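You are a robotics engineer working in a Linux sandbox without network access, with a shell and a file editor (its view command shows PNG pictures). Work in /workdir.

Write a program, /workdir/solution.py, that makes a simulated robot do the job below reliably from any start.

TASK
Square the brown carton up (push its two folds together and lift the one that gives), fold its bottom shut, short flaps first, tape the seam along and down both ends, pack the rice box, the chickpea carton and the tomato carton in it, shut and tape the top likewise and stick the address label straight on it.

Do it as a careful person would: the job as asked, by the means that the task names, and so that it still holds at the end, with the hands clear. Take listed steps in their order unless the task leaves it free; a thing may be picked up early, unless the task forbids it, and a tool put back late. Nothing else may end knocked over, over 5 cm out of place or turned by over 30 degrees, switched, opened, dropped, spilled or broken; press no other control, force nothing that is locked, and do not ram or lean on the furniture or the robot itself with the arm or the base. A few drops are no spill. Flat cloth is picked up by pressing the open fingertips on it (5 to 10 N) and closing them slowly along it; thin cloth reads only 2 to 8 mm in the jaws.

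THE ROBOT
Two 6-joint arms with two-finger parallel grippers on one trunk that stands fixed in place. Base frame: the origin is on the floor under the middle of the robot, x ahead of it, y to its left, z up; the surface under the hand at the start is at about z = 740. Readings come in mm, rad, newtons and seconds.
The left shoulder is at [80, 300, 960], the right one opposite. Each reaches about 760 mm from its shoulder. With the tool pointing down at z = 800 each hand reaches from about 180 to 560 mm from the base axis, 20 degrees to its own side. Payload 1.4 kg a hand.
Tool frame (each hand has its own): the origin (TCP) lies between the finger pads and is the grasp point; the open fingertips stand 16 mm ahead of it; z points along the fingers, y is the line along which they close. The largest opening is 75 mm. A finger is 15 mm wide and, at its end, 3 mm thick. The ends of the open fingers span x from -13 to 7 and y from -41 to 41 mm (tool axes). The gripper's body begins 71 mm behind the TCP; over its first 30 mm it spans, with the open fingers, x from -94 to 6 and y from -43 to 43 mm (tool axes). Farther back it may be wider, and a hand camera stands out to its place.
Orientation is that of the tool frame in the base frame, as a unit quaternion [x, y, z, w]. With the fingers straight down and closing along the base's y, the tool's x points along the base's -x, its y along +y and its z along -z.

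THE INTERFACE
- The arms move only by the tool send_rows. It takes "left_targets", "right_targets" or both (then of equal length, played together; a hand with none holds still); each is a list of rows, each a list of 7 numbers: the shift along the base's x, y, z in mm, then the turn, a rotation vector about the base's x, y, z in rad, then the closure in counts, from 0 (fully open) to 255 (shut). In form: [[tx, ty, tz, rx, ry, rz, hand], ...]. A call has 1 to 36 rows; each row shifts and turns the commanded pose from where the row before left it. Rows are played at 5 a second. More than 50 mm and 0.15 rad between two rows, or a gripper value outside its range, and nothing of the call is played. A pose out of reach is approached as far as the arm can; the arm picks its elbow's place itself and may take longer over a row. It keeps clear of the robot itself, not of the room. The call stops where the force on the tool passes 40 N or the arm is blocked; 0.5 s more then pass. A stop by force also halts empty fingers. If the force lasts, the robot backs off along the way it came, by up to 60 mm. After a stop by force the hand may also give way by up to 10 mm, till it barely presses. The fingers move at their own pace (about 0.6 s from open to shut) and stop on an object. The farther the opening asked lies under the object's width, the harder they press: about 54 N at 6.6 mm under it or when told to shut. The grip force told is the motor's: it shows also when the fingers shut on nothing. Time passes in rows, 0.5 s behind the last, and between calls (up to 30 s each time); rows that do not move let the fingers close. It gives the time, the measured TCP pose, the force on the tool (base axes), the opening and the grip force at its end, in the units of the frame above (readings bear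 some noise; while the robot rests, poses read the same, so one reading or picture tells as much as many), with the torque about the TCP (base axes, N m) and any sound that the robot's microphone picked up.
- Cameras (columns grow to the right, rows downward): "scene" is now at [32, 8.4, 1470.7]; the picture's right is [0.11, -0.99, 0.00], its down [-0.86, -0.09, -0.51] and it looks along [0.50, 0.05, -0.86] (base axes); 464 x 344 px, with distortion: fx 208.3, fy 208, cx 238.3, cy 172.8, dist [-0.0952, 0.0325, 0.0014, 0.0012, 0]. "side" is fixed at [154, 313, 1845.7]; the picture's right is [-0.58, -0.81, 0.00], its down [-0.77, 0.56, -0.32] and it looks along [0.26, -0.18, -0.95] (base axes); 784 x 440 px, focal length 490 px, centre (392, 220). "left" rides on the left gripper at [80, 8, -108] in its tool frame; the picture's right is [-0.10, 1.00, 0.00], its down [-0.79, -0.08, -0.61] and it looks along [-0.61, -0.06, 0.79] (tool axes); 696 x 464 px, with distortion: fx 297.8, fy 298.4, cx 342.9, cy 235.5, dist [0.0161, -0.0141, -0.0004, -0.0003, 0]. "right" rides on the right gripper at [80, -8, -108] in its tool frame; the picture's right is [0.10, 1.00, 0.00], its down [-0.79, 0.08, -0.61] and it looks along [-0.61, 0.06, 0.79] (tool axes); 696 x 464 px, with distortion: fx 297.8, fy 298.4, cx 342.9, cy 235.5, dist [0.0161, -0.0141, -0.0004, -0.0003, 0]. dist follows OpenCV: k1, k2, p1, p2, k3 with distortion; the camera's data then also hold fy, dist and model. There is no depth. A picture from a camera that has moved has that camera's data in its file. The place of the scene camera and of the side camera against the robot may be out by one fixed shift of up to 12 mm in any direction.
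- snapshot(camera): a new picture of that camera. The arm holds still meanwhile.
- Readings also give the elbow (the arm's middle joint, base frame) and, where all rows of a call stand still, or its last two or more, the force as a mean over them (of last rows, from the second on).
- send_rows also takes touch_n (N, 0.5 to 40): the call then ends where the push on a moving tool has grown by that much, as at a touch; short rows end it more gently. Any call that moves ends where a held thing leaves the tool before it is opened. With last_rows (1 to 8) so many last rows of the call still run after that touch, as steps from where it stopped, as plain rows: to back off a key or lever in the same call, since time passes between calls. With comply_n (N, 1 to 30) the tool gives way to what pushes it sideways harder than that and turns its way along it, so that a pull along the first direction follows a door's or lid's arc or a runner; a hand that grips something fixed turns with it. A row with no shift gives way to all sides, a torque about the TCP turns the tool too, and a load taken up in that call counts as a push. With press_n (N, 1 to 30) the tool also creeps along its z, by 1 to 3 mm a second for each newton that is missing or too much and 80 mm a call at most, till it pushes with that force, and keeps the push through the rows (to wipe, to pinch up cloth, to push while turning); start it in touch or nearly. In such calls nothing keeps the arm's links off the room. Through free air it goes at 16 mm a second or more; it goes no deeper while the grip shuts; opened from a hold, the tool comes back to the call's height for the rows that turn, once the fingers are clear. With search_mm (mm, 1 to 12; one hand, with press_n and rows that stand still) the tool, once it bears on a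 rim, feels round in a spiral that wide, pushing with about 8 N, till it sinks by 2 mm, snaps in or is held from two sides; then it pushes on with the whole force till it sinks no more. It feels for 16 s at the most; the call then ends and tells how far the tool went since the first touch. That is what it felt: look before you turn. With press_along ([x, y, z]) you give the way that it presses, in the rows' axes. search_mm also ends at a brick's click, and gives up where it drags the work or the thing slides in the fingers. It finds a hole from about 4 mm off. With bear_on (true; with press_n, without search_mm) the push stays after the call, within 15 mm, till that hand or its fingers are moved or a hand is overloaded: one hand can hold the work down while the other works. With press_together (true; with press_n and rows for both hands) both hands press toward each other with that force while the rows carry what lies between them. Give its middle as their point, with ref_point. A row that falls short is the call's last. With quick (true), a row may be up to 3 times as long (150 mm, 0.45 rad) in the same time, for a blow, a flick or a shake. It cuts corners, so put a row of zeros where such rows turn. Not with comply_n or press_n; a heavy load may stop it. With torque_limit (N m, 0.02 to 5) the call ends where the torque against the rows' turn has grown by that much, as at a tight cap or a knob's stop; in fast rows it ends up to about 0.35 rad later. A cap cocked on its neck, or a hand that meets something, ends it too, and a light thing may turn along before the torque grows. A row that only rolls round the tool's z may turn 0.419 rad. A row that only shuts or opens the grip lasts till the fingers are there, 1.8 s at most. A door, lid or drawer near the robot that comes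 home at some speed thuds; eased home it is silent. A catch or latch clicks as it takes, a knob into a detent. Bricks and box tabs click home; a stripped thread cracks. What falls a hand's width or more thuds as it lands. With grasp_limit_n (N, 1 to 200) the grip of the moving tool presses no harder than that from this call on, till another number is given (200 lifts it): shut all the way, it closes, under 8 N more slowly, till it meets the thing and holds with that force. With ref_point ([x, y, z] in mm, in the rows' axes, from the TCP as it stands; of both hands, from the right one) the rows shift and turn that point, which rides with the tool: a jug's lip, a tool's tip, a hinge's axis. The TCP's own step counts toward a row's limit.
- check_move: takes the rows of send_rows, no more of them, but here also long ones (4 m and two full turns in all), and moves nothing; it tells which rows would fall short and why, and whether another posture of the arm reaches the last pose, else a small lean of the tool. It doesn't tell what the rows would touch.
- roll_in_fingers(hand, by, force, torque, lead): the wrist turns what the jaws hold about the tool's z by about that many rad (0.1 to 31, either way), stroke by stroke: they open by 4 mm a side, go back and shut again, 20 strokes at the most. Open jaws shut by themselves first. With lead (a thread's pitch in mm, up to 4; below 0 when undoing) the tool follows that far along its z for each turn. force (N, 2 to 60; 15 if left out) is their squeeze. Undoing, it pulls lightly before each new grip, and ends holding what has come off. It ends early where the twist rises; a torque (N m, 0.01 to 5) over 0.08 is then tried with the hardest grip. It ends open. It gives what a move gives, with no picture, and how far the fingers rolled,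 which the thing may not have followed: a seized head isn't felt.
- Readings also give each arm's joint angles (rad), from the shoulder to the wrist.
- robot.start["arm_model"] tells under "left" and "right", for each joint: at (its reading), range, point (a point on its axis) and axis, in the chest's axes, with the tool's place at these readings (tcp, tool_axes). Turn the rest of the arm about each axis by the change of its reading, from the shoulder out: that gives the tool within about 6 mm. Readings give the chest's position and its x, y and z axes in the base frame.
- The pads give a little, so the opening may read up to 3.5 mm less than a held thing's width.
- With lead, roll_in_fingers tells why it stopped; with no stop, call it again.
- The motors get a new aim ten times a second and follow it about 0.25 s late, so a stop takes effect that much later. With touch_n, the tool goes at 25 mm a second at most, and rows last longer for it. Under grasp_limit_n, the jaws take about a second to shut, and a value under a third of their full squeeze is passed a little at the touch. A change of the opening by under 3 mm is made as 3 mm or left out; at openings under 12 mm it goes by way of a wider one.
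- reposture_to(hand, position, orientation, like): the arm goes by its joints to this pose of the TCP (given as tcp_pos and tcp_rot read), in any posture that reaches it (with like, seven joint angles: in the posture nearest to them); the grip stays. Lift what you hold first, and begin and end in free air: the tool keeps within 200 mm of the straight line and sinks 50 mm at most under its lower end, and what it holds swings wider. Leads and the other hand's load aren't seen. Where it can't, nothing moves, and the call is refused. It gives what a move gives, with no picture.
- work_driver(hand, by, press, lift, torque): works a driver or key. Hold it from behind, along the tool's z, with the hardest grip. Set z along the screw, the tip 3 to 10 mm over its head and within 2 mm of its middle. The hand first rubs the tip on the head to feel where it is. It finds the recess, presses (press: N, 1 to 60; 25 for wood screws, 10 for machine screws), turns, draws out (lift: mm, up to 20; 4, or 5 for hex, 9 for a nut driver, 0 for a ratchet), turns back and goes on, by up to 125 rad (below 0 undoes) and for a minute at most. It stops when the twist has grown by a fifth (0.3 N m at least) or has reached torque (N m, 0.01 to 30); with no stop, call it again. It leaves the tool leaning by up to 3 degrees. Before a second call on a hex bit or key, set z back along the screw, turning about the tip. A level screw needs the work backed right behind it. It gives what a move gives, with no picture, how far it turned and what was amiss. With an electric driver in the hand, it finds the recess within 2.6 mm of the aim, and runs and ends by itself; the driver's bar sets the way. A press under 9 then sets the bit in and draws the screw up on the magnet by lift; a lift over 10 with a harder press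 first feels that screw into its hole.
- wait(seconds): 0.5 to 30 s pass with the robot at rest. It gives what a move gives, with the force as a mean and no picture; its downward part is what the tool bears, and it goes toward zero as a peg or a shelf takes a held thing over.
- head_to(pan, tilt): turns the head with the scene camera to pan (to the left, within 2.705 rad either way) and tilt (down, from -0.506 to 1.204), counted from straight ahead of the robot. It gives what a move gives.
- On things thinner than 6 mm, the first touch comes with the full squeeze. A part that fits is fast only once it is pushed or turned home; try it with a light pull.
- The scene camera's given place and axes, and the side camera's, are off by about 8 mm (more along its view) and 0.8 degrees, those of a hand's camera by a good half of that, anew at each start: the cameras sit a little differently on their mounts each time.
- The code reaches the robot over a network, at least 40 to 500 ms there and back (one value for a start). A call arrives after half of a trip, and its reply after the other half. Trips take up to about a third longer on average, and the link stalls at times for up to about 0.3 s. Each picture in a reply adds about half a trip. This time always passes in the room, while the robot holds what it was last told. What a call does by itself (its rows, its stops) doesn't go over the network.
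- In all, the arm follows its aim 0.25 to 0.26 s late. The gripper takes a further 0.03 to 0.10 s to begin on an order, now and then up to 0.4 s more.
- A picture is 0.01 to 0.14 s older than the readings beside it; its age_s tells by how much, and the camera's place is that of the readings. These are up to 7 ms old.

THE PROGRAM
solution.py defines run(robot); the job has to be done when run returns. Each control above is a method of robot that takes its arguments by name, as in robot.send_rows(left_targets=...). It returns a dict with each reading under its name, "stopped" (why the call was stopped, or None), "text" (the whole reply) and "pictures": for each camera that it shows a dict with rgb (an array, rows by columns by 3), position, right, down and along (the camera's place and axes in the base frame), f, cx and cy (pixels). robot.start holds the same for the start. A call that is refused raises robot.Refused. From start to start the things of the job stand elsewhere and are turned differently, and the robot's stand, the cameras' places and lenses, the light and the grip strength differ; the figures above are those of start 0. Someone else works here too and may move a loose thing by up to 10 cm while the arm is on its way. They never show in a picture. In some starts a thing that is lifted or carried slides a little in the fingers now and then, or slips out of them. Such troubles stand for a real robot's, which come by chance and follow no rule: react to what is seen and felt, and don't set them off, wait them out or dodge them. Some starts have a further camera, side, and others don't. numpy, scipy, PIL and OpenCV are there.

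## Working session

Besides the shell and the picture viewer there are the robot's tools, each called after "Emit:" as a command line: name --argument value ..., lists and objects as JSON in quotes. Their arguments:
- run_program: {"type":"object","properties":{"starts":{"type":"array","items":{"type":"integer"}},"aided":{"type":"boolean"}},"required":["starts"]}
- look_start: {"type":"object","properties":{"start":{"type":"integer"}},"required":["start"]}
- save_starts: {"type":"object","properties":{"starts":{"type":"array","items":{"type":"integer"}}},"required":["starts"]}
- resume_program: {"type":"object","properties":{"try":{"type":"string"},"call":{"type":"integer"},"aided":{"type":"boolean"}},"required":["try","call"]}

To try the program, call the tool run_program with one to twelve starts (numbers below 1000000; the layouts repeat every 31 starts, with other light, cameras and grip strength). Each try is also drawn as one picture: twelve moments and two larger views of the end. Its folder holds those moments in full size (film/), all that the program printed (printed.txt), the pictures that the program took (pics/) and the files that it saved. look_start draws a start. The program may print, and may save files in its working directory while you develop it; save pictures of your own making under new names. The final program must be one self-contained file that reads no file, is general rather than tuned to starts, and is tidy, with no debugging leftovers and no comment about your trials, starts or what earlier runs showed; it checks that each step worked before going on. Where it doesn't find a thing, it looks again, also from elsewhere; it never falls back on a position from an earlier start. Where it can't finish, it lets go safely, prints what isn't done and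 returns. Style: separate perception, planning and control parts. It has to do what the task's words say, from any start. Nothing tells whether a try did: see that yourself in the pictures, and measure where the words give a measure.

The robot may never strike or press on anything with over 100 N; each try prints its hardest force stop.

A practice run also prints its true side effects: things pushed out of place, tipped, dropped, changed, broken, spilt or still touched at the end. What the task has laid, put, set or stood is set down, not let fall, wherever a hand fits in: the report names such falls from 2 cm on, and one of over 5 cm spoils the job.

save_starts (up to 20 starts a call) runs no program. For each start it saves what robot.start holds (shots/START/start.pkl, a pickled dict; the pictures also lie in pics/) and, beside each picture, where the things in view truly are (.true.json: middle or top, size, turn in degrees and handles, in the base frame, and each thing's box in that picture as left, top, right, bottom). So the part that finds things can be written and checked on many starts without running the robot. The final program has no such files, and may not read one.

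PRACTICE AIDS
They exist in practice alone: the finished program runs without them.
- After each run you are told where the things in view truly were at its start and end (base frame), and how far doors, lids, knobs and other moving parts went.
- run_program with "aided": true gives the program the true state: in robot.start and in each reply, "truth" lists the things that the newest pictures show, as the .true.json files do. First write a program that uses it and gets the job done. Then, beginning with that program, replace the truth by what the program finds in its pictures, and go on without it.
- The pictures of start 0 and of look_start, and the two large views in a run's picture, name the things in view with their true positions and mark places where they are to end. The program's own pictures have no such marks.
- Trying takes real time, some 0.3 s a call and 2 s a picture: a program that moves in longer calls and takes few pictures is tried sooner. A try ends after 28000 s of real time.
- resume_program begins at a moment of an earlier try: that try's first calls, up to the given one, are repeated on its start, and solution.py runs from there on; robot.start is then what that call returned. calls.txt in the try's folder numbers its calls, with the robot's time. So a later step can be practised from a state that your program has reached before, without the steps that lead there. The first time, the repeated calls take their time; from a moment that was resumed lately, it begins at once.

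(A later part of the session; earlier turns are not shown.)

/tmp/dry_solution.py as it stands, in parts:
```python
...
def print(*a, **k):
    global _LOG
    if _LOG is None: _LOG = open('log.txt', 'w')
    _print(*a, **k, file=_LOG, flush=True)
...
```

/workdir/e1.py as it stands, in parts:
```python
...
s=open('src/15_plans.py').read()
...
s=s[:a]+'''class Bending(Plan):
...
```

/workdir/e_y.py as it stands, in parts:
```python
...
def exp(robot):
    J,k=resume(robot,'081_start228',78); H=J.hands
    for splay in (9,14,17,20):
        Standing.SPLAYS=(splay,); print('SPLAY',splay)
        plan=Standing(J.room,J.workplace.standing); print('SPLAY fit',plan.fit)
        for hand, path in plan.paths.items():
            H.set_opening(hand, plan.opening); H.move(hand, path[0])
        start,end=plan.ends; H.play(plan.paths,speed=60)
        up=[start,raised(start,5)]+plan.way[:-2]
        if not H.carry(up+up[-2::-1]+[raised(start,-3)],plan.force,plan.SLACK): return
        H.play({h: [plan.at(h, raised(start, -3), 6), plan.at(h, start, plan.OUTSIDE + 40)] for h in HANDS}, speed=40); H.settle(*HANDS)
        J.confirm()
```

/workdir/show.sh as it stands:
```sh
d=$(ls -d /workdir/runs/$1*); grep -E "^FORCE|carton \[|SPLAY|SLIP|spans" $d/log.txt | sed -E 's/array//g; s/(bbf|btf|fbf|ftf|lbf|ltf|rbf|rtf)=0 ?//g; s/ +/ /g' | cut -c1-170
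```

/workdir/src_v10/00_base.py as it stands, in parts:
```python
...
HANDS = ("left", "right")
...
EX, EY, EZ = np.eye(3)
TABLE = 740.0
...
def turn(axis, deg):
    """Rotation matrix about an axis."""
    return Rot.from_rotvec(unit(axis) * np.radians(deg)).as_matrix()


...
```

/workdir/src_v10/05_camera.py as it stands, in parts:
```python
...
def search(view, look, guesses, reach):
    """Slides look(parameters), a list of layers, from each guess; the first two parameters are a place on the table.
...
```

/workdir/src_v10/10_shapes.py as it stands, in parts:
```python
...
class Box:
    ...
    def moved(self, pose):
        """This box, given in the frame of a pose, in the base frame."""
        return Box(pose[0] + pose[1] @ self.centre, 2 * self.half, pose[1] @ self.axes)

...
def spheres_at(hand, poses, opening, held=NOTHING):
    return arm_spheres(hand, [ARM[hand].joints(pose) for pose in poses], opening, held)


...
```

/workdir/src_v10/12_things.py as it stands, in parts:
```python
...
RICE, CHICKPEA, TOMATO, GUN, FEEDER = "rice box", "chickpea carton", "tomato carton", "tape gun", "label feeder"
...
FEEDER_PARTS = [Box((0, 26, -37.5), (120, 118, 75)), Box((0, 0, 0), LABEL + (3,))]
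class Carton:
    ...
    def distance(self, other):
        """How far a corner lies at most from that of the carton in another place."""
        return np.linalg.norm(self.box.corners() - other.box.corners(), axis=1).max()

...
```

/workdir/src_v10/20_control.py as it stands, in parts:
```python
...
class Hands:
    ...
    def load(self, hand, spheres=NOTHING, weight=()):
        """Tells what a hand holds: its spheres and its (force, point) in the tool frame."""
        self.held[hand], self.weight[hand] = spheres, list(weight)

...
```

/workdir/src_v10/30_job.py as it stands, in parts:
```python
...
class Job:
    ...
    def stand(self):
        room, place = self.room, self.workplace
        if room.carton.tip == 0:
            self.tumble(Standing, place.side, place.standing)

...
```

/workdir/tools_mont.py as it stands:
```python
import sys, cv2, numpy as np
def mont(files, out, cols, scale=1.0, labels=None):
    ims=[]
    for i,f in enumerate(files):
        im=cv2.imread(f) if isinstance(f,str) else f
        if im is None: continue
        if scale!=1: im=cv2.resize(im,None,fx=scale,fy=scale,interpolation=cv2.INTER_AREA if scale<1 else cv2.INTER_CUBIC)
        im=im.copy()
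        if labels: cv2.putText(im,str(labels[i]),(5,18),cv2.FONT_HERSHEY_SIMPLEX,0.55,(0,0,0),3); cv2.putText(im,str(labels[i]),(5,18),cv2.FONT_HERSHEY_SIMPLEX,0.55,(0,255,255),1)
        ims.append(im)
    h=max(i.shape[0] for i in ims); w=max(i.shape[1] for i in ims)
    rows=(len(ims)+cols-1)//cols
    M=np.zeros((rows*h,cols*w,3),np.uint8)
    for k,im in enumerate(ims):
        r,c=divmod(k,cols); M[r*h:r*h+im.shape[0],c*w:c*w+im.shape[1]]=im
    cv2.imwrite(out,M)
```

Emit:
resume_program --try "081_start228" --call 78 --aided true

```text
start 228: the program ran to its end; ended at 163 s after 2 calls; force stops 0; side effects: kit label is still touched; picture: runs/085_start228/film.png
truly, at the start (base frame, mm): brown carton middle [470.0, 98.0, 742.0], turned -111.0 degrees; rice box middle [381.0, 443.0, 760.0], turned -113.0 degrees; brown carton inside top [428.0, 114.0, 828.0], turned -111.0 degrees; chickpea carton middle [451.0, 305.0, 761.0], turned -19.0 degrees; tomato carton middle [362.0, -436.0, 759.0], turned -179.0 degrees; address label middle [592.0, 394.0, 815.0], turned -65.0 degrees; brown carton back bottom flap middle [322.0, -28.0, 752.0], turned to 0.0 degrees (shut 90.0, open 0.0); brown carton right bottom flap middle [313.0, -62.0, 745.0], turned to -0.0 degrees (shut 90.0, open 0.0); brown carton back wall middle [410.0, -61.0, 752.0], turned to 178.0 degrees (shut 90.0, open 0.0); brown carton left bottom flap middle [398.0, 163.0, 749.0], turned to 0.0 degrees (shut 90.0, open 0.0); brown carton front bottom flap middle [382.0, 131.0, 742.0], turned to 0.0 degrees (shut 90.0, open 0.0); brown carton back top flap middle [498.0, -94.0, 752.0], turned to 0.0 degrees (shut 90.0, open 0.0); brown carton left wall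 middle [482.0, 131.0, 749.0], turned to 2.0 degrees (shut 90.0, open 0.0); brown carton front top flap middle [557.0, 66.0, 742.0], turned to 0.0 degrees (shut 90.0, open 0.0); brown carton left top flap middle [566.0, 100.0, 749.0], turned to 0.0 degrees (shut 90.0, open 0.0); red tape gun middle [493.0, -269.0, 769.0], turned -7.0 degrees
truly, at the end (base frame, mm): brown carton middle [468.0, 17.0, 742.0], turned -91.0 degrees; rice box middle [381.0, 443.0, 760.0], turned -113.0 degrees; chickpea carton middle [522.0, 539.0, 761.0], turned -13.0 degrees; tomato carton middle [362.0, -436.0, 759.0], turned -179.0 degrees; address label middle [593.0, 394.0, 817.0], turned -65.0 degrees; brown carton left wall middle [470.0, 117.0, 826.0], turned to 74.8 degrees (shut 90.0, open 0.0); brown carton left top flap middle [560.0, 115.0, 826.0], turned to 0.0 degrees (shut 90.0, open 0.0); brown carton right wall middle [466.0, -127.0, 825.0], turned to 74.8 degrees (shut 90.0, open 0.0); brown carton left bottom flap middle [380.0, 118.0, 826.0], turned to 0.0 degrees (shut 90.0, open 0.0); brown carton back wall middle [468.0, -27.0, 910.0], turned to 105.2 degrees (shut 90.0, open 0.0); brown carton right top flap middle [556.0, -128.0, 825.0], turned to -0.0 degrees (shut 90.0, open 0.0); brown carton right bottom flap middle [376.0, -126.0, 825.0], turned to -0.0 degrees (shut 90.0, open 0.0); brown carton back top flap middle [561.0, -29.0, 910.0], turned to 0.0 degrees (shut 90.0, open 0.0); brown carton back bottom flap middle [374.0, -26.0, 910.0], turned to 0.0 degrees (shut 90.0, open 0.0); brown carton front top flap middle [562.0, 16.0, 742.0], turned to 0.0 degrees (shut 90.0, open 0.0); brown carton front bottom flap middle [374.0, 18.0, 742.0], turned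 to 0.1 degrees (shut 90.0, open 0.0)
truly, parts that move: brown carton back bottom flap turns from 90 (shut) to 0 (open) degrees: 0 at the start, 0 to 0 on the way, 0 at the end; brown carton right bottom flap turns from 90 (shut) to 0 (open) degrees: -0 at the start, -0 to -0 on the way, -0 at the end; brown carton back wall turns from 90 (shut) to 0 (open) degrees: 178 at the start, 105.2 to 178 on the way, 105.2 at the end; brown carton left bottom flap turns from 90 (shut) to 0 (open) degrees: 0 at the start, 0 to 0 on the way, 0 at the end; brown carton front bottom flap turns from 90 (shut) to 0 (open) degrees: 0 at the start, 0 to 0.1 on the way, 0.1 at the end; brown carton back top flap turns from 90 (shut) to 0 (open) degrees: 0 at the start, 0 to 0 on the way, 0 at the end; brown carton left wall turns from 90 (shut) to 0 (open) degrees: 2 at the start, 2 to 74.8 on the way, 74.8 at the end; brown carton front top flap turns from 90 (shut) to 0 (open) degrees: 0 at the start, 0 to 0 on the way, 0 at the end
```

```bash
cd /workdir; ./show.sh 085; tail -5 runs/085*/log.txt | cut -c1-200
```

```text
SPLAY 9
SPLAY fit 0.030610087108280393
                                       ~~~~~~^^^^^^^^^^^^^^^
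  File "solution.py", line 1786, in move
    raise Failure("the %s hand was held up on its way" % hand)
<run_path>.Failure: the left hand was held up on its way
```

```bash
cd /workdir; sed -i 's/for splay in (9,14,17,20)/for splay in (14,16.5,19)/' e_y.py; cat src/*.py dev.py e_y.py > solution.py
```

```text
(no output)
```

Emit:
resume_program --try "081_start228" --call 78 --aided true

```text
start 228: the program ran to its end; ended at 207 s after 44 calls; force stops 0; side effects: kit carton right is still touched; kit carton left bottom is still touched; picture: runs/086_start228/film.png
truly, at the start (base frame, mm): brown carton middle [470.0, 98.0, 742.0], turned -111.0 degrees; rice box middle [381.0, 443.0, 760.0], turned -113.0 degrees; brown carton inside top [428.0, 114.0, 828.0], turned -111.0 degrees; chickpea carton middle [451.0, 305.0, 761.0], turned -19.0 degrees; tomato carton middle [362.0, -436.0, 759.0], turned -179.0 degrees; address label middle [592.0, 394.0, 815.0], turned -65.0 degrees; brown carton back bottom flap middle [322.0, -28.0, 752.0], turned to 0.0 degrees (shut 90.0, open 0.0); brown carton right bottom flap middle [313.0, -62.0, 745.0], turned to -0.0 degrees (shut 90.0, open 0.0); brown carton back wall middle [410.0, -61.0, 752.0], turned to 178.0 degrees (shut 90.0, open 0.0); brown carton left bottom flap middle [398.0, 163.0, 749.0], turned to 0.0 degrees (shut 90.0, open 0.0); brown carton front bottom flap middle [382.0, 131.0, 742.0], turned to 0.0 degrees (shut 90.0, open 0.0); brown carton back top flap middle [498.0, -94.0, 752.0], turned to 0.0 degrees (shut 90.0, open 0.0); brown carton left wall middle [482.0, 131.0, 749.0], turned to 2.0 degrees (shut 90.0, open 0.0); brown carton front top flap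 middle [557.0, 66.0, 742.0], turned to 0.0 degrees (shut 90.0, open 0.0); brown carton left top flap middle [566.0, 100.0, 749.0], turned to 0.0 degrees (shut 90.0, open 0.0); red tape gun middle [493.0, -269.0, 769.0], turned -7.0 degrees
truly, at the end (base frame, mm): brown carton middle [391.0, 7.0, 876.0], turned -64.0 degrees; rice box middle [381.0, 443.0, 760.0], turned -113.0 degrees; brown carton inside top [469.0, 44.0, 921.0], turned -64.0 degrees; chickpea carton middle [522.0, 539.0, 761.0], turned -13.0 degrees; tomato carton middle [362.0, -436.0, 759.0], turned -179.0 degrees; address label middle [592.0, 394.0, 815.0], turned -65.0 degrees; brown carton left wall middle [426.0, 108.0, 876.0], turned to 57.5 degrees (shut 90.0, open 0.0); brown carton left bottom flap middle [426.0, 107.0, 966.0], turned to 0.4 degrees (shut 90.0, open 0.0); brown carton right wall middle [529.0, -113.0, 876.0], turned to 57.5 degrees (shut 90.0, open 0.0); brown carton right bottom flap middle [529.0, -113.0, 966.0], turned to -0.0 degrees (shut 90.0, open 0.0); brown carton left top flap middle [426.0, 108.0, 787.0], turned to 0.0 degrees (shut 90.0, open 0.0); brown carton front bottom flap middle [391.0, 7.0, 970.0], turned to 0.0 degrees (shut 90.0, open 0.0); brown carton right top flap middle [529.0, -113.0, 787.0], turned to -0.0 degrees (shut 90.0, open 0.0); brown carton back wall middle [563.0, -12.0, 876.0], turned to 122.5 degrees (shut 90.0, open 0.0); brown carton back bottom flap middle [563.0, -12.0, 970.0], turned to 0.0 degrees (shut 90.0, open 0.0); brown carton front top flap middle [391.0, 7.0, 783.0], turned to -0.3 degrees (shut 90.0, open 0.0)
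truly, parts that move: brown carton back bottom flap turns from 90 (shut) to 0 (open) degrees: 0 at the start, 0 to 0 on the way, 0 at the end; brown carton right bottom flap turns from 90 (shut) to 0 (open) degrees: -0 at the start, -0 to -0 on the way, -0 at the end; brown carton back wall turns from 90 (shut) to 0 (open) degrees: 178 at the start, 90.4 to 178 on the way, 122.5 at the end; brown carton left bottom flap turns from 90 (shut) to 0 (open) degrees: 0 at the start, 0 to 0.4 on the way, 0.4 at the end; brown carton front bottom flap turns from 90 (shut) to 0 (open) degrees: 0 at the start, 0 to 0.1 on the way, 0 at the end; brown carton back top flap turns from 90 (shut) to 0 (open) degrees: 0 at the start, 0 to 0 on the way, 0 at the end; brown carton left wall turns from 90 (shut) to 0 (open) degrees: 2 at the start, 2 to 89.6 on the way, 57.5 at the end; brown carton front top flap turns from 90 (shut) to 0 (open) degrees: 0 at the start, -0.3 to 0.7 on the way, -0.3 at the end
```

```bash
cd /workdir; ./show.sh 086; tail -3 runs/086*/log.txt | cut -c1-200
```

```text
SPLAY 14
SPLAY fit 0.4053938116873095
 carton [470.2 15.1 828.6] tip 0 yaw 90 roll 0 want 0 h 828.0 miss 1 12 [([116.3, -1.1, 0.6]), ([-120.5, 2.7, 1.5])] bw=90 lw=89 rw=89
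 carton [469.2 14.3 856.9] tip 5 yaw 90 roll 1 want 5 h 859.0 miss 1 12 [([116.1, -1.3, 1.3]), ([-120.4, 2.5, 1.7])] bw=90 lw=89 rw=89
 carton [461.5 10.9 892.6] tip 25 yaw 91 roll 1 want 25 h 896.0 miss 2 11 [([116.8, -1. , 1.3]), ([-120. , 2. , -0.4])] bw=92 lw=88 rw=88
 carton [451.7 7.8 915.5] tip 45 yaw 90 roll 1 want 45 h 918.0 miss 3 11 [([117.3, -0.8, 1.5]), ([-120.4, 0.3, -2.8])] bw=92 lw=87 rw=87
 carton [443.2 5.2 919.6] tip 65 yaw 91 roll 0 want 65 h 919.0 miss 4 11 [([117.5, -0.8, 1. ]), ([-120. , -2.5, -5.3])] bw=93 lw=86 rw=86
 carton [434.4 2.3 905.1] tip 84 yaw 91 roll -0 want 85 h 902.0 miss 4 11 [([118. , -0.7, 0.9]), ([-120.2, -6.3, -6.8])] bw=93 lw=86 rw=86
 carton [442.1 4.2 917.1] tip 65 yaw 91 roll -1 want 65 h 919.0 miss 5 11 [([117.9, -0.4, 0.8]), ([-119.7, -2.5, -4.9])] bw=93 lw=86 rw=86
 carton [450.8 6.8 914.9] tip 45 yaw 91 roll -0 want 45 h 918.0 miss 3 11 [([117.9, -1.3, 0.9]), ([-119.8, 0.2, -2.9])] bw=93 lw=86 rw=86
 carton [460. 9.8 892.7] tip 25 yaw 90 roll 0 want 25 h 896.0 miss 3 11 [([117.4, -1.2, 0.8]), ([-119.8, 1.8, -0.7])] bw=92 lw=87 rw=87
 carton [469.8 13.5 855.1] tip 5 yaw 90 roll 1 want 5 h 859.0 miss 1 12 [([116.5, -1.3, 1.2]), ([-120.6, 2.8, 1.6])] bw=90 lw=89 rw=89
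 carton [471.5 14.5 828.6] tip 0 yaw 91 roll 0 want 0 h 828.0 miss 1 12 [([116.1, -1.2, 0.6]), ([-120.1, 3.2, 1.8])] bw=90 lw=89 rw=89
 carton [471.4 14.5 828.6] tip -0 yaw 91 roll 0 want 0 h 826.0 miss 1 12 [([116. , -1.2, -0.1]), ([-120.2, 3.4, 1.4])] bw=90 lw=89 rw=89
 spans [237 237 237 238 238 238 238 238 237 237 236 236]
SPLAY 16.5
SPLAY fit 0.6117388843109468
 carton [472.4 12.2 828.6] tip -0 yaw 91 roll 0 want 0 h 828.0 miss 1 12 [([116.3, -2.3, -0.5]), ([-121. , 5.1, 1.2])] bw=90 lw=89 rw=89
 carton [472. 11.5 854.9] tip 5 yaw 92 roll 1 want 5 h 859.0 miss 1 12 [([116.1, -2.6, 0.7]), ([-120.7, 5.5, 1.1])] bw=90 lw=89 rw=89
 carton [463.4 8.8 890.6] tip 25 yaw 92 roll 1 want 25 h 896.0 miss 2 11 [([116.7, -2.5, 0.5]), ([-120.6, 5. , -0.7])] bw=92 lw=88 rw=88
 carton [452.8 6.8 912.7] tip 45 yaw 92 roll 2 want 45 h 918.0 miss 4 11 [([117. , -2.3, -0.2]), ([-120.6, 3.2, -3.6])] bw=92 lw=87 rw=87
 carton [477.5 7.9 877.4] tip 90 yaw 107 roll 1 want 65 h 919.0 miss 21 11 [([117.3, 37.3, -6.2]), ([-101.6, 38.2, -73.5])] bw=109 lw=70 rw=70
 carton [477.1 0.6 876.4] tip 89 yaw 106 roll 1 want 85 h 902.0 miss 37 11 [([116.5, 27.9, -16.9]), ([-88.5, 37.9, -72.2])] bw=122 lw=57 rw=57
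 SLIP [237.4 237. 237.4 237.6 229. 212.5]
122 picture scene
     carton [477.1   0.6 876.4] tip 89 yaw 106 roll 1 want 85 h 902.0 miss 37 11 [array([116.5,  27.9, -16.9]), array([-88.5,  37.9, -72.2])] bbf=0 bw=122 fbf=0 ftf=0 lbf=0 ltf=0 lw=57 rbf=0 rtf=0 rw=
   SLIP [237.4 237.  237.4 237.6 229.  212.5]
```

```bash
cd /workdir; cat > t85.py <<'P'
from lib import *
import re,sys
def inc(o): return [np.degrees(np.arcsin(-Rot.from_quat(o[h+'_tcp_rot']).as_matrix()[2,2])) for h in HANDS]
def J(o): return ' '.join(str(np.degrees(o[h+'_joint angles']).round().astype(int)) for h in HANDS)
for d in sorted(glob.glob('runs/07[6-9]*')+glob.glob('runs/081*')):
    t=open(d+'/log.txt').read(); m=re.search(r'step 3 stand.*?(?==== MARK|\Z)',t,re.S)
    if not m: continue
    L={x[0]:x for x in pickle.load(open(d+'/reads.pkl','rb'))}
    for part in m.group(0).split('plan Standing')[1:2]:
        sp=re.search(r'\n *(\d+) t[^\n]*\n *(SLIP|spans) \[(.*?)\]',part)
        if not sp: continue
        spans=np.array([float(x) for x in sp.group(3).split()]); n=int(sp.group(1))-len(spans)+1
        if sp.group(2)=='spans' and len(spans)<8: continue
        I=np.array([inc(L[n+k][1]) for k in range(len(spans))]); bad=np.nonzero(spans[2:]<spans[1]-2.5)[0]
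        if len(bad): k=bad[0]+2; print(d[14:],'BAD',I[k-1],I[k],J(L[n+k-1][1]))
        else: print(d[14:],'ok ',I.max(0))
P
python3 t85.py; grep -E "^ *1[01][0-9] t" runs/086*/log.txt | tail -8 | cut -c1-150
```

```text
200 BAD [14.8 11.9] [14.7 14. ] [ -3  31   0 124  16  15  78] [ -1  28   0 130   1  13  90]
201 BAD [14.5 14. ] [14.8 14.4] [ -4  43   0 102  33  14  77] [  0  40   0 108  14  15  93]
202 ok  [14.9 14.2]
203 ok  [13.5 15.1]
204 ok  [14.6 13.7]
205 ok  [14.5 14.3]
207 ok  [14.9 13.8]
208 ok  [14.7 14.3]
209 ok  [14.8 13.8]
210 ok  [15.4 12.6]
211 ok  [15.1 13.4]
212 ok  [14. 15.]
213 ok  [13.7 15. ]
214 BAD [12.8  9.9] [13.8 12.4] [ -4  45   0 105   9  14  75] [  1  43   0 114 -21  14  98]
215 ok  [15.2 14. ]
216 ok  [14.7 14.2]
217 ok  [14.9 14. ]
219 ok  [14.3 14.1]
220 ok  [14.8 13.1]
221 ok  [13.6 14.7]
222 ok  [14.1 13.7]
223 ok  [14.2 14.3]
224 ok  [15.2 12.9]
225 ok  [14.6 13.7]
226 BAD [12.7 11.5] [14.6 13.7] [ -5  46   0 104  13  13  71] [  1  43   0 114 -17  15  96]
235 ok  [14.5 13.6]
238 BAD [13.4 10.4] [14.8 13. ] [ -4  45   0 103  12  14  73] [  0  42   0 116 -19  14  97]
227 BAD [14.5 16.8] [19.1 20.1] [ -4  27   0 135 -28  21  86] [  2  29   0 132 -28  25  92]
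228 BAD [13.1 14.9] [18.6 20. ] [ -2  39   0 121 -32  21  86] [  1  37   0 126 -37  26  94]
229 BAD [15.4 14.4] [20.2 19.9] [ -2  36   0 117 -17  21  82] [ -1  33   0 126 -32  25  93]
231 BAD [16.2  8.6] [15.3  8.7] [  1  37   0 140 -66  49  91] [  2  48   0 120 -46  16  98]
232 BAD [12.7 13.6] [17.6 19.3] [ -3  39   0 122 -33  21  86] [  0  39   0 124 -41  26  92]
233 BAD [11.7 12.9] [17.4 17.5] [ -3  44   0 123 -30  16  73] [  1  42   0 144 -69  30 100]
234 BAD [15.1  9.1] [19.8 12.3] [ -1  37   0 114 -12  20  80] [ -1  38   0 125 -42  18  99]
236 BAD [17.3 14.3] [21.6 18.9] [ -2  34   0 118 -10  22  82] [ -1  32   0 129 -34  25  93]
249 BAD [11.6 13.6] [17.4 18.4] [ -3  35   0 118 -27  20  84] [  1  32   0 124 -34  27  94]
255 BAD [12.   5.6] [17.2 12.4] [ -3  39   0 122 -37  22  86] [  1  42   0 129 -68  25  92]
261 BAD [13.  13.3] [18.1 18.4] [ -2  39   0 123 -34  22  87] [  1  39   0 124 -40  25  92]
108 t192.4 | l [471 186 830] e[-3.1 6.4 -8.6] r[0 1 1] F[-1 -1 1] o60.2 the left forearm leant on something, up to 26 N
109 t194.2 | r [463 -194 830] e[2.3 -1.4 2.3] r[-1 0 -1] F[1 -1 0] o60.0 
110 t196.1 | l [470 156 830] e[-0.5 1.1 -0.2] r[0 0 0] F[-1 0 0] o60.2 | r [464 -138 830] e[-0.5 -0.3 -0.4] r[0 0 0] F[0 0 2] o60.0 
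111 t198.1 | l [470 144 830] e[0. 0. 0.] r[0 0 0] F[0 10 0] o60.2 | r [465 -124 830] e[0. 0. 0.] r[0 0 0] F[1 -9 1] o60.0 
113 t199.8 | l [468 143 859] e[0. 0. 0.] r[0 0 0] F[-1 10 0] o60.2 | r [467 -125 857] e[0. 0. 0.] r[0 0 0] F[0 -10 -3] o60.0 
115 t201.5 | l [459 141 895] e[0. 0. 0.] r[0 0 0] F[-2 10 -1] o60.2 | r [460 -127 892] e[0. 0. 0.] r[0 0 0] F[1 -10 -2] o60.0 
117 t203.4 | l [449 139 917] e[0. 0. 0.] r[0 0 0] F[-1 11 0] o60.2 | r [450 -129 913] e[0. 0. 0.] r[0 0 0] F[0 -10  0] o60.0 
119 t205.1 | l [438 133 920] e[0. 0. 0.] r[0 0 0] F[0 0 0] o60.2 | r [436 -127 917] e[0. 0. 0.] r[0 0 0] F[-1 1 1] o60.0 
```

```bash
cd /workdir; grep -E "leant|struck|rammed" runs/07[5-9]*/log.txt runs/08*/log.txt | sed -E 's/e\[.*o[0-9.]+//' | cut -c1-170 | head -20; grep -B8 "leant" runs/086*/log.txt | cut -c1-170; grep -n "def spheres_at" -B22 -A25 src/10_shapes.py
```

```text
runs/076_start204/log.txt:104 t197.3 | l [406 205 878]  the left forearm leant on something, up to 9 N
runs/076_start205/log.txt: 94 t179.2 | l [444 141 880]  the left forearm leant on something, up to 5 N
runs/076_start205/log.txt: 95 t181.3 | l [441 177 878]  the left forearm leant on something, up to 18 N
runs/077_start213/log.txt: 95 t187.9 | l [441 177 878]  the left forearm leant on something, up to 11 N
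runs/077_start213/log.txt:340 t718.1 | l [414 -44 792]  the left forearm leant on something, up to 12 N ; TOUCH1l
runs/077_start215/log.txt:358 t708.2 | l [386 -38 788]  the left forearm leant on something, up to 9 N ; TOUCH1l
runs/077_start215/log.txt:359 t710.2 | l [386 -38 788]  the left forearm leant on something, up to 5 N
runs/079_start221/log.txt: 83 t171.6 | l [420 204 830]  the left forearm leant on something, up to 9 N
runs/079_start221/log.txt: 84 t175.1 | r [420 -185 830]  the left forearm leant on something, up to 7 N
runs/079_start222/log.txt:350 t770.7 | l [390 -23 795]  the left forearm leant on something, up to 9 N ; TOUCH1l
runs/079_start223/log.txt:347 t752.1 | l [382 -33 785]  the left forearm leant on something, up to 6 N ; TOUCH1l
runs/079_start235/log.txt:115 t260.7 | l [406 205 878]  the left forearm leant on something, up to 6 N
runs/085_start228/log.txt: 79 t161.2 | l [477 207 864]  the left forearm leant on something, up to 17 N ; stopped in row 22 (left hand): the arm was blocked; the commande
runs/085_start228/log.txt: 80 t162.5 | l [481 204 869]  the left forearm leant on something, up to 41 N ; hardest press of base, trunk or arm so far: 32 N ; stopped in ro
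runs/086_start228/log.txt:106 t189.8 | l [471 218 830]  the left forearm leant on something, up to 28 N
runs/086_start228/log.txt:108 t192.4 | l [471 186 830]  the left forearm leant on something, up to 26 N
     carton [469.8  13.5 855.1] tip 5 yaw 90 roll 1 want 5 h 859.0 miss 1 12 [array([116.5,  -1.3,   1.2]), array([-120.6,    2.8,    1.6])] bbf=0 btf=0 bw=90 fbf=0 ftf=0
102 t185.9 | l [469 146 831] e[0. 0. 0.] r[0 0 0] F[-1 10 2] o60.0 | r [466 -121 831] e[0. 0. 0.] r[0 0 0] F[0 -12  2] o59.8 
103 picture scene
     carton [471.5  14.5 828.6] tip 0 yaw 91 roll 0 want 0 h 828.0 miss 1 12 [array([116.1,  -1.2,   0.6]), array([-120.1,    3.2,    1.8])] bbf=0 btf=0 bw=90 fbf=0 ftf=0
104 t187.0 | l [469 146 830] e[0. 0. 0.] r[0 0 0] F[0 10 3] o60.0 | r [466 -121 830] e[0. 0. 0.] r[0 0 0] F[1 -13  4] o59.5 
105 picture scene
     carton [471.4  14.5 828.6] tip -0 yaw 91 roll 0 want 0 h 826.0 miss 1 12 [array([116. ,  -1.2,  -0.1]), array([-120.2,    3.4,    1.4])] bbf=0 btf=0 bw=90 fbf=0 ftf=
   spans [237 237 237 238 238 238 238 238 237 237 236 236]
106 t189.8 | l [471 218 830] e[3.6 -11.9  5. ] r[1 -1 -1] F[-1 -4 5] o60.2 | r [461 -193 830] e[-5.  6. -5.7] r[0 0 1] F[-1 2 2] o60.0 the left forearm leant on something
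107 picture scene
   C=0 tip 0 [470.4   9.1] 88.7 skew 10  (4897 0.75 0.82) ERR [ 0.4 15.3] -1.4 miss 22 bbf=0 btf=0 bw=105 fbf=0 ftf=0 lbf=0 ltf=0 lw=74 rbf=0 rtf=0 rw=74
SPLAY 16.5
SPLAY fit 0.6117388843109468
108 t192.4 | l [471 186 830] e[-3.1 6.4 -8.6] r[0 1 1] F[-1 -1 1] o60.2 the left forearm leant on something, up to 26 N
64-                   [-84, 9, -47, 9], [-6, 13, -45, 12], [-30, 13, -46, 12], [-55, 13, -48, 11]], float)
65-PALM = np.array([[x, y, -65, 13] for x in (-7, -32, -56, -81) for y in (-30, 0, 30)]
66-                + [[-44, 0, z, 29] for z in (-95, -120, -145, -166)] + [[-80, 0, -88, 17]]
67-                + [[x, 0, -116, 9] for x in (0, 20, 40, 60)] + [[85, 0, -113, 19]], float)
68-NOTHING = np.zeros((0, 4))
69-ARM = {h: ArmModel(h) for h in HANDS}
70-
71-
72-def arm_spheres(hand, q, opening, held=NOTHING):
73-    """Spheres that fill a hand, what it holds, its wrist and forearm, at joint angles (any leading shape)."""
74-    p, R, elbow, j4, wrist = ARM[hand].links(q)
75-    outer = FINGER + vec(0, opening / 2, 0, 0)
76-    local = np.vstack([outer, outer * vec(1, -1, 1, 1), PALM, held])
77-    across = np.cross(EZ, wrist - ARM[hand].base)
78-    back = np.cross((wrist - j4) / 74, across / np.linalg.norm(across, axis=-1, keepdims=True))
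79-    links = [wrist + 45 * back, wrist + 68 * back, (wrist + j4) / 2 + 35 * back] + \
80-            [j4 + (elbow - j4) * k for k in np.linspace(0, 1, 6)]
81-    centres = np.concatenate([p[..., None, :] + local[:, :3] @ np.swapaxes(R, -1, -2), np.stack(links, -2)], -2)
82-    radii = np.concatenate([local[:, 3], [33, 33, 30, 42, 42, 42, 42, 45, 48]])
83-    return np.concatenate([centres, np.broadcast_to(radii[:, None], centres.shape[:-1] + (1,))], -1)
84-
85-
86:def spheres_at(hand, poses, opening, held=NOTHING):
87-    return arm_spheres(hand, [ARM[hand].joints(pose) for pose in poses], opening, held)
88-
89-
90-def whole_arm(hand, spheres):
91-    """The spheres of a hand and its forearm with those of the upper arm."""
92-    return np.vstack([spheres, np.linspace(spheres[-1], np.append(ARM[hand].base, 45), 6)[1:]])
93-
94-
95-def reach(hand, poses):
96-    """The least joint margin over these poses."""
97-    return min(ARM[hand].margin(*pose[:2]) for pose in poses)
98-
99-
100-def clearance(spheres, boxes):
101-    return min([np.min(b.distance(spheres[..., :3]) - spheres[..., 3]) for b in boxes] + [1e3])
102-
103-
104-def gap_between(one, other):
105-    """Least gap between two sets of spheres, for each leading index."""
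106-    d = np.linalg.norm(one[..., :, None, :3] - other[..., None, :, :3], axis=-1)
107-    return np.min(d - one[..., :, None, 3] - other[..., None, :, 3], axis=(-1, -2))
108-
109-
110-def route(hand, start, end, opening, held, boxes, other, room=40.0):
111-    """Joint angles from start to end that keep clear of the boxes and of the other arm's spheres."""
```

```bash
cd /workdir; grep -B6 -A3 "^340 t718" runs/077_start213/log.txt | cut -c1-150; grep -n "FEEDER_PARTS =" -A3 src/12_things.py; grep -n "def boxes" -A16 src/12_things.py; cat > t86.py <<'P'
from lib import *
for run,n in [('076_start204',104),('076_start205',94),('076_start205',95),('077_start213',95),('077_start213',340),('077_start215',358),('079_start221',83),('079_start222',350),('079_start223',347),('079_start235',115),('085_start228',79),('086_start228',106),('086_start228',108)]:
    d='runs/'+run; L={x[0]:x for x in pickle.load(open(d+'/reads.pkl','rb'))}
    st=pickle.load(open([s for s in sorted(glob.glob(d+'/state*.pkl')) if int(s[-7:-4])<=n][-1] if glob.glob(d+'/state*') else 'runs/081_start228/state078.pkl','rb'))
    t=st['truth']['address label']; true=(np.array(t['centre']),turn(EZ,t['yaw'])); est=st['room']['poses'][FEEDER]
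    o=L[n][1]; q=np.array(o['left_joint angles']); pose=(np.array(o['left_tcp_pos']),Rot.from_quat(o['left_tcp_rot']).as_matrix())
    S=spheres_at('left',[pose],60)[0]; out=''
    for P in (true,est):
        D=np.array([b.moved(P).distance(S[:,:3])-S[:,3] for b in FEEDER_PARTS]); k=np.unravel_index(D.argmin(),D.shape); out+=' part %d sph %d gap %.0f at %s'%(k[0],k[1]-len(S),D.min(),S[k[1],:3].round())
    print(run,n,out,'table',(S[-9:,2]-S[-9:,3]-TABLE).min().round())
P
python3 t86.py
```

```text
335 t710.0 | l [458 198 975] e[-1.  1.3 -1.8] r[0 0 1] F[-1 -1 -4] o56.8 
336 t711.1 | l [453 182 968] e[-0.5 2. -1.6] r[0 0 0] F[-1 -1 -2] o56.8 
337 picture scene
   moved=False tip 270 [443.9  -6.5] 87.4   (4238 0.78 0.88) (4238 0.78 0.88) ERR [ 2.7 -6.6] -1.2 miss 2 bbf=90 btf=0 bw=92 fbf=90 ftf=0 lbf=89 ltf=-
338 t715.2 | l [402 -39 831] e[1.9 0.7 -1.7] r[0 0 0] F[0 0 -2] o56.8 
339 t716.5 | l [402 -39 798] e[2.3 0.4 -0.3] r[0 0 0] F[-2 1 -3] o56.8 
340 t718.1 | l [414 -44 792] e[0. 0. 0.] r[0 0 0] F[-4 3 -2] o56.8 the left forearm leant on something, up to 12 N ; TOUCH1l
   rests 8.59589847002951
341 t719.6 | l [414 -44 792] e[-1.7 -0.2 0.6] r[0 0 0] F[0 1 1] o64.4 
342 t722.3 | l [446 43 951] e[-2.9 0.6 -2.3] r[0 1 0] F[4 -1 0] o64.4 
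17:FEEDER_PARTS = [Box((0, 26, -37.5), (120, 118, 75)), Box((0, 0, 0), LABEL + (3,))]
18-
19-
20-class Carton:
158:    def boxes(self, *without):
159-        """The obstacles but for the named ones."""
160-        found = [part.moved(pose) for name, pose in self.poses.items() if name not in without for part in self.parts(name)]
161-        if "carton" not in without:
162-            found += self.carton.parts() if self.carton else [Box((600, 0, TABLE), (800, 1600, 160))]
163-        back = Box((self.edge + 600, -50, TABLE + 200), (400, 560, 400))
164-        return found + [back] + self.FIXED[("table" in without):]
165-
166-    def lay_on_side(self, name):
167-        length, width, height = self.sizes[name]
168-        self.sizes[name], self.poses[name] = (length, height, width), raised(self.poses[name], (width - height) / 2)
169-
170-    def spheres(self, name, pose):
171-        return np.vstack([part.moved(pose).spheres() for part in self.parts(name)])
076_start204 104  part 1 sph -33 gap 17 at [427. 254. 837.] part 1 sph -33 gap 16 at [427. 254. 837.] table 48.0
076_start205 94  part 1 sph -8 gap 2 at [495. 315. 840.] part 1 sph -8 gap 6 at [495. 315. 840.] table 67.0
076_start205 95  part 1 sph -8 gap 27 at [485. 349. 820.] part 1 sph -8 gap 32 at [485. 349. 820.] table 47.0
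077_start213 95  part 1 sph -8 gap 18 at [484. 349. 822.] part 1 sph -8 gap 23 at [484. 349. 822.] table 49.0
077_start213 340  part 0 sph -10 gap 157 at [433.  76. 865.] part 0 sph -10 gap 155 at [433.  76. 865.] table 191.0
077_start215 358  part 0 sph -10 gap 266 at [407.  82. 861.] part 0 sph -10 gap 272 at [407.  82. 861.] table 186.0
079_start221 83  part 1 sph -8 gap -5 at [490. 397. 834.] part 1 sph -8 gap -5 at [490. 397. 834.] table 60.0
079_start222 350  part 1 sph -10 gap 200 at [410.  96. 868.] part 1 sph -10 gap 193 at [410.  96. 868.] table 192.0
079_start223 347  part 0 sph -10 gap 291 at [402.  86. 858.] part 0 sph -10 gap 286 at [402.  86. 858.] table 184.0
079_start235 115  part 1 sph -33 gap 17 at [429. 255. 839.] part 1 sph -33 gap 21 at [429. 255. 839.] table 48.0
085_start228 79  part 1 sph -8 gap 0 at [557. 390. 850.] part 1 sph -8 gap 0 at [557. 390. 850.] table 77.0
086_start228 106  part 1 sph -9 gap -9 at [527. 386. 840.] part 1 sph -9 gap -9 at [527. 386. 840.] table 67.0
086_start228 108  part 1 sph -9 gap 16 at [500. 370. 850.] part 1 sph -9 gap 13 at [500. 370. 850.] table 77.0
```

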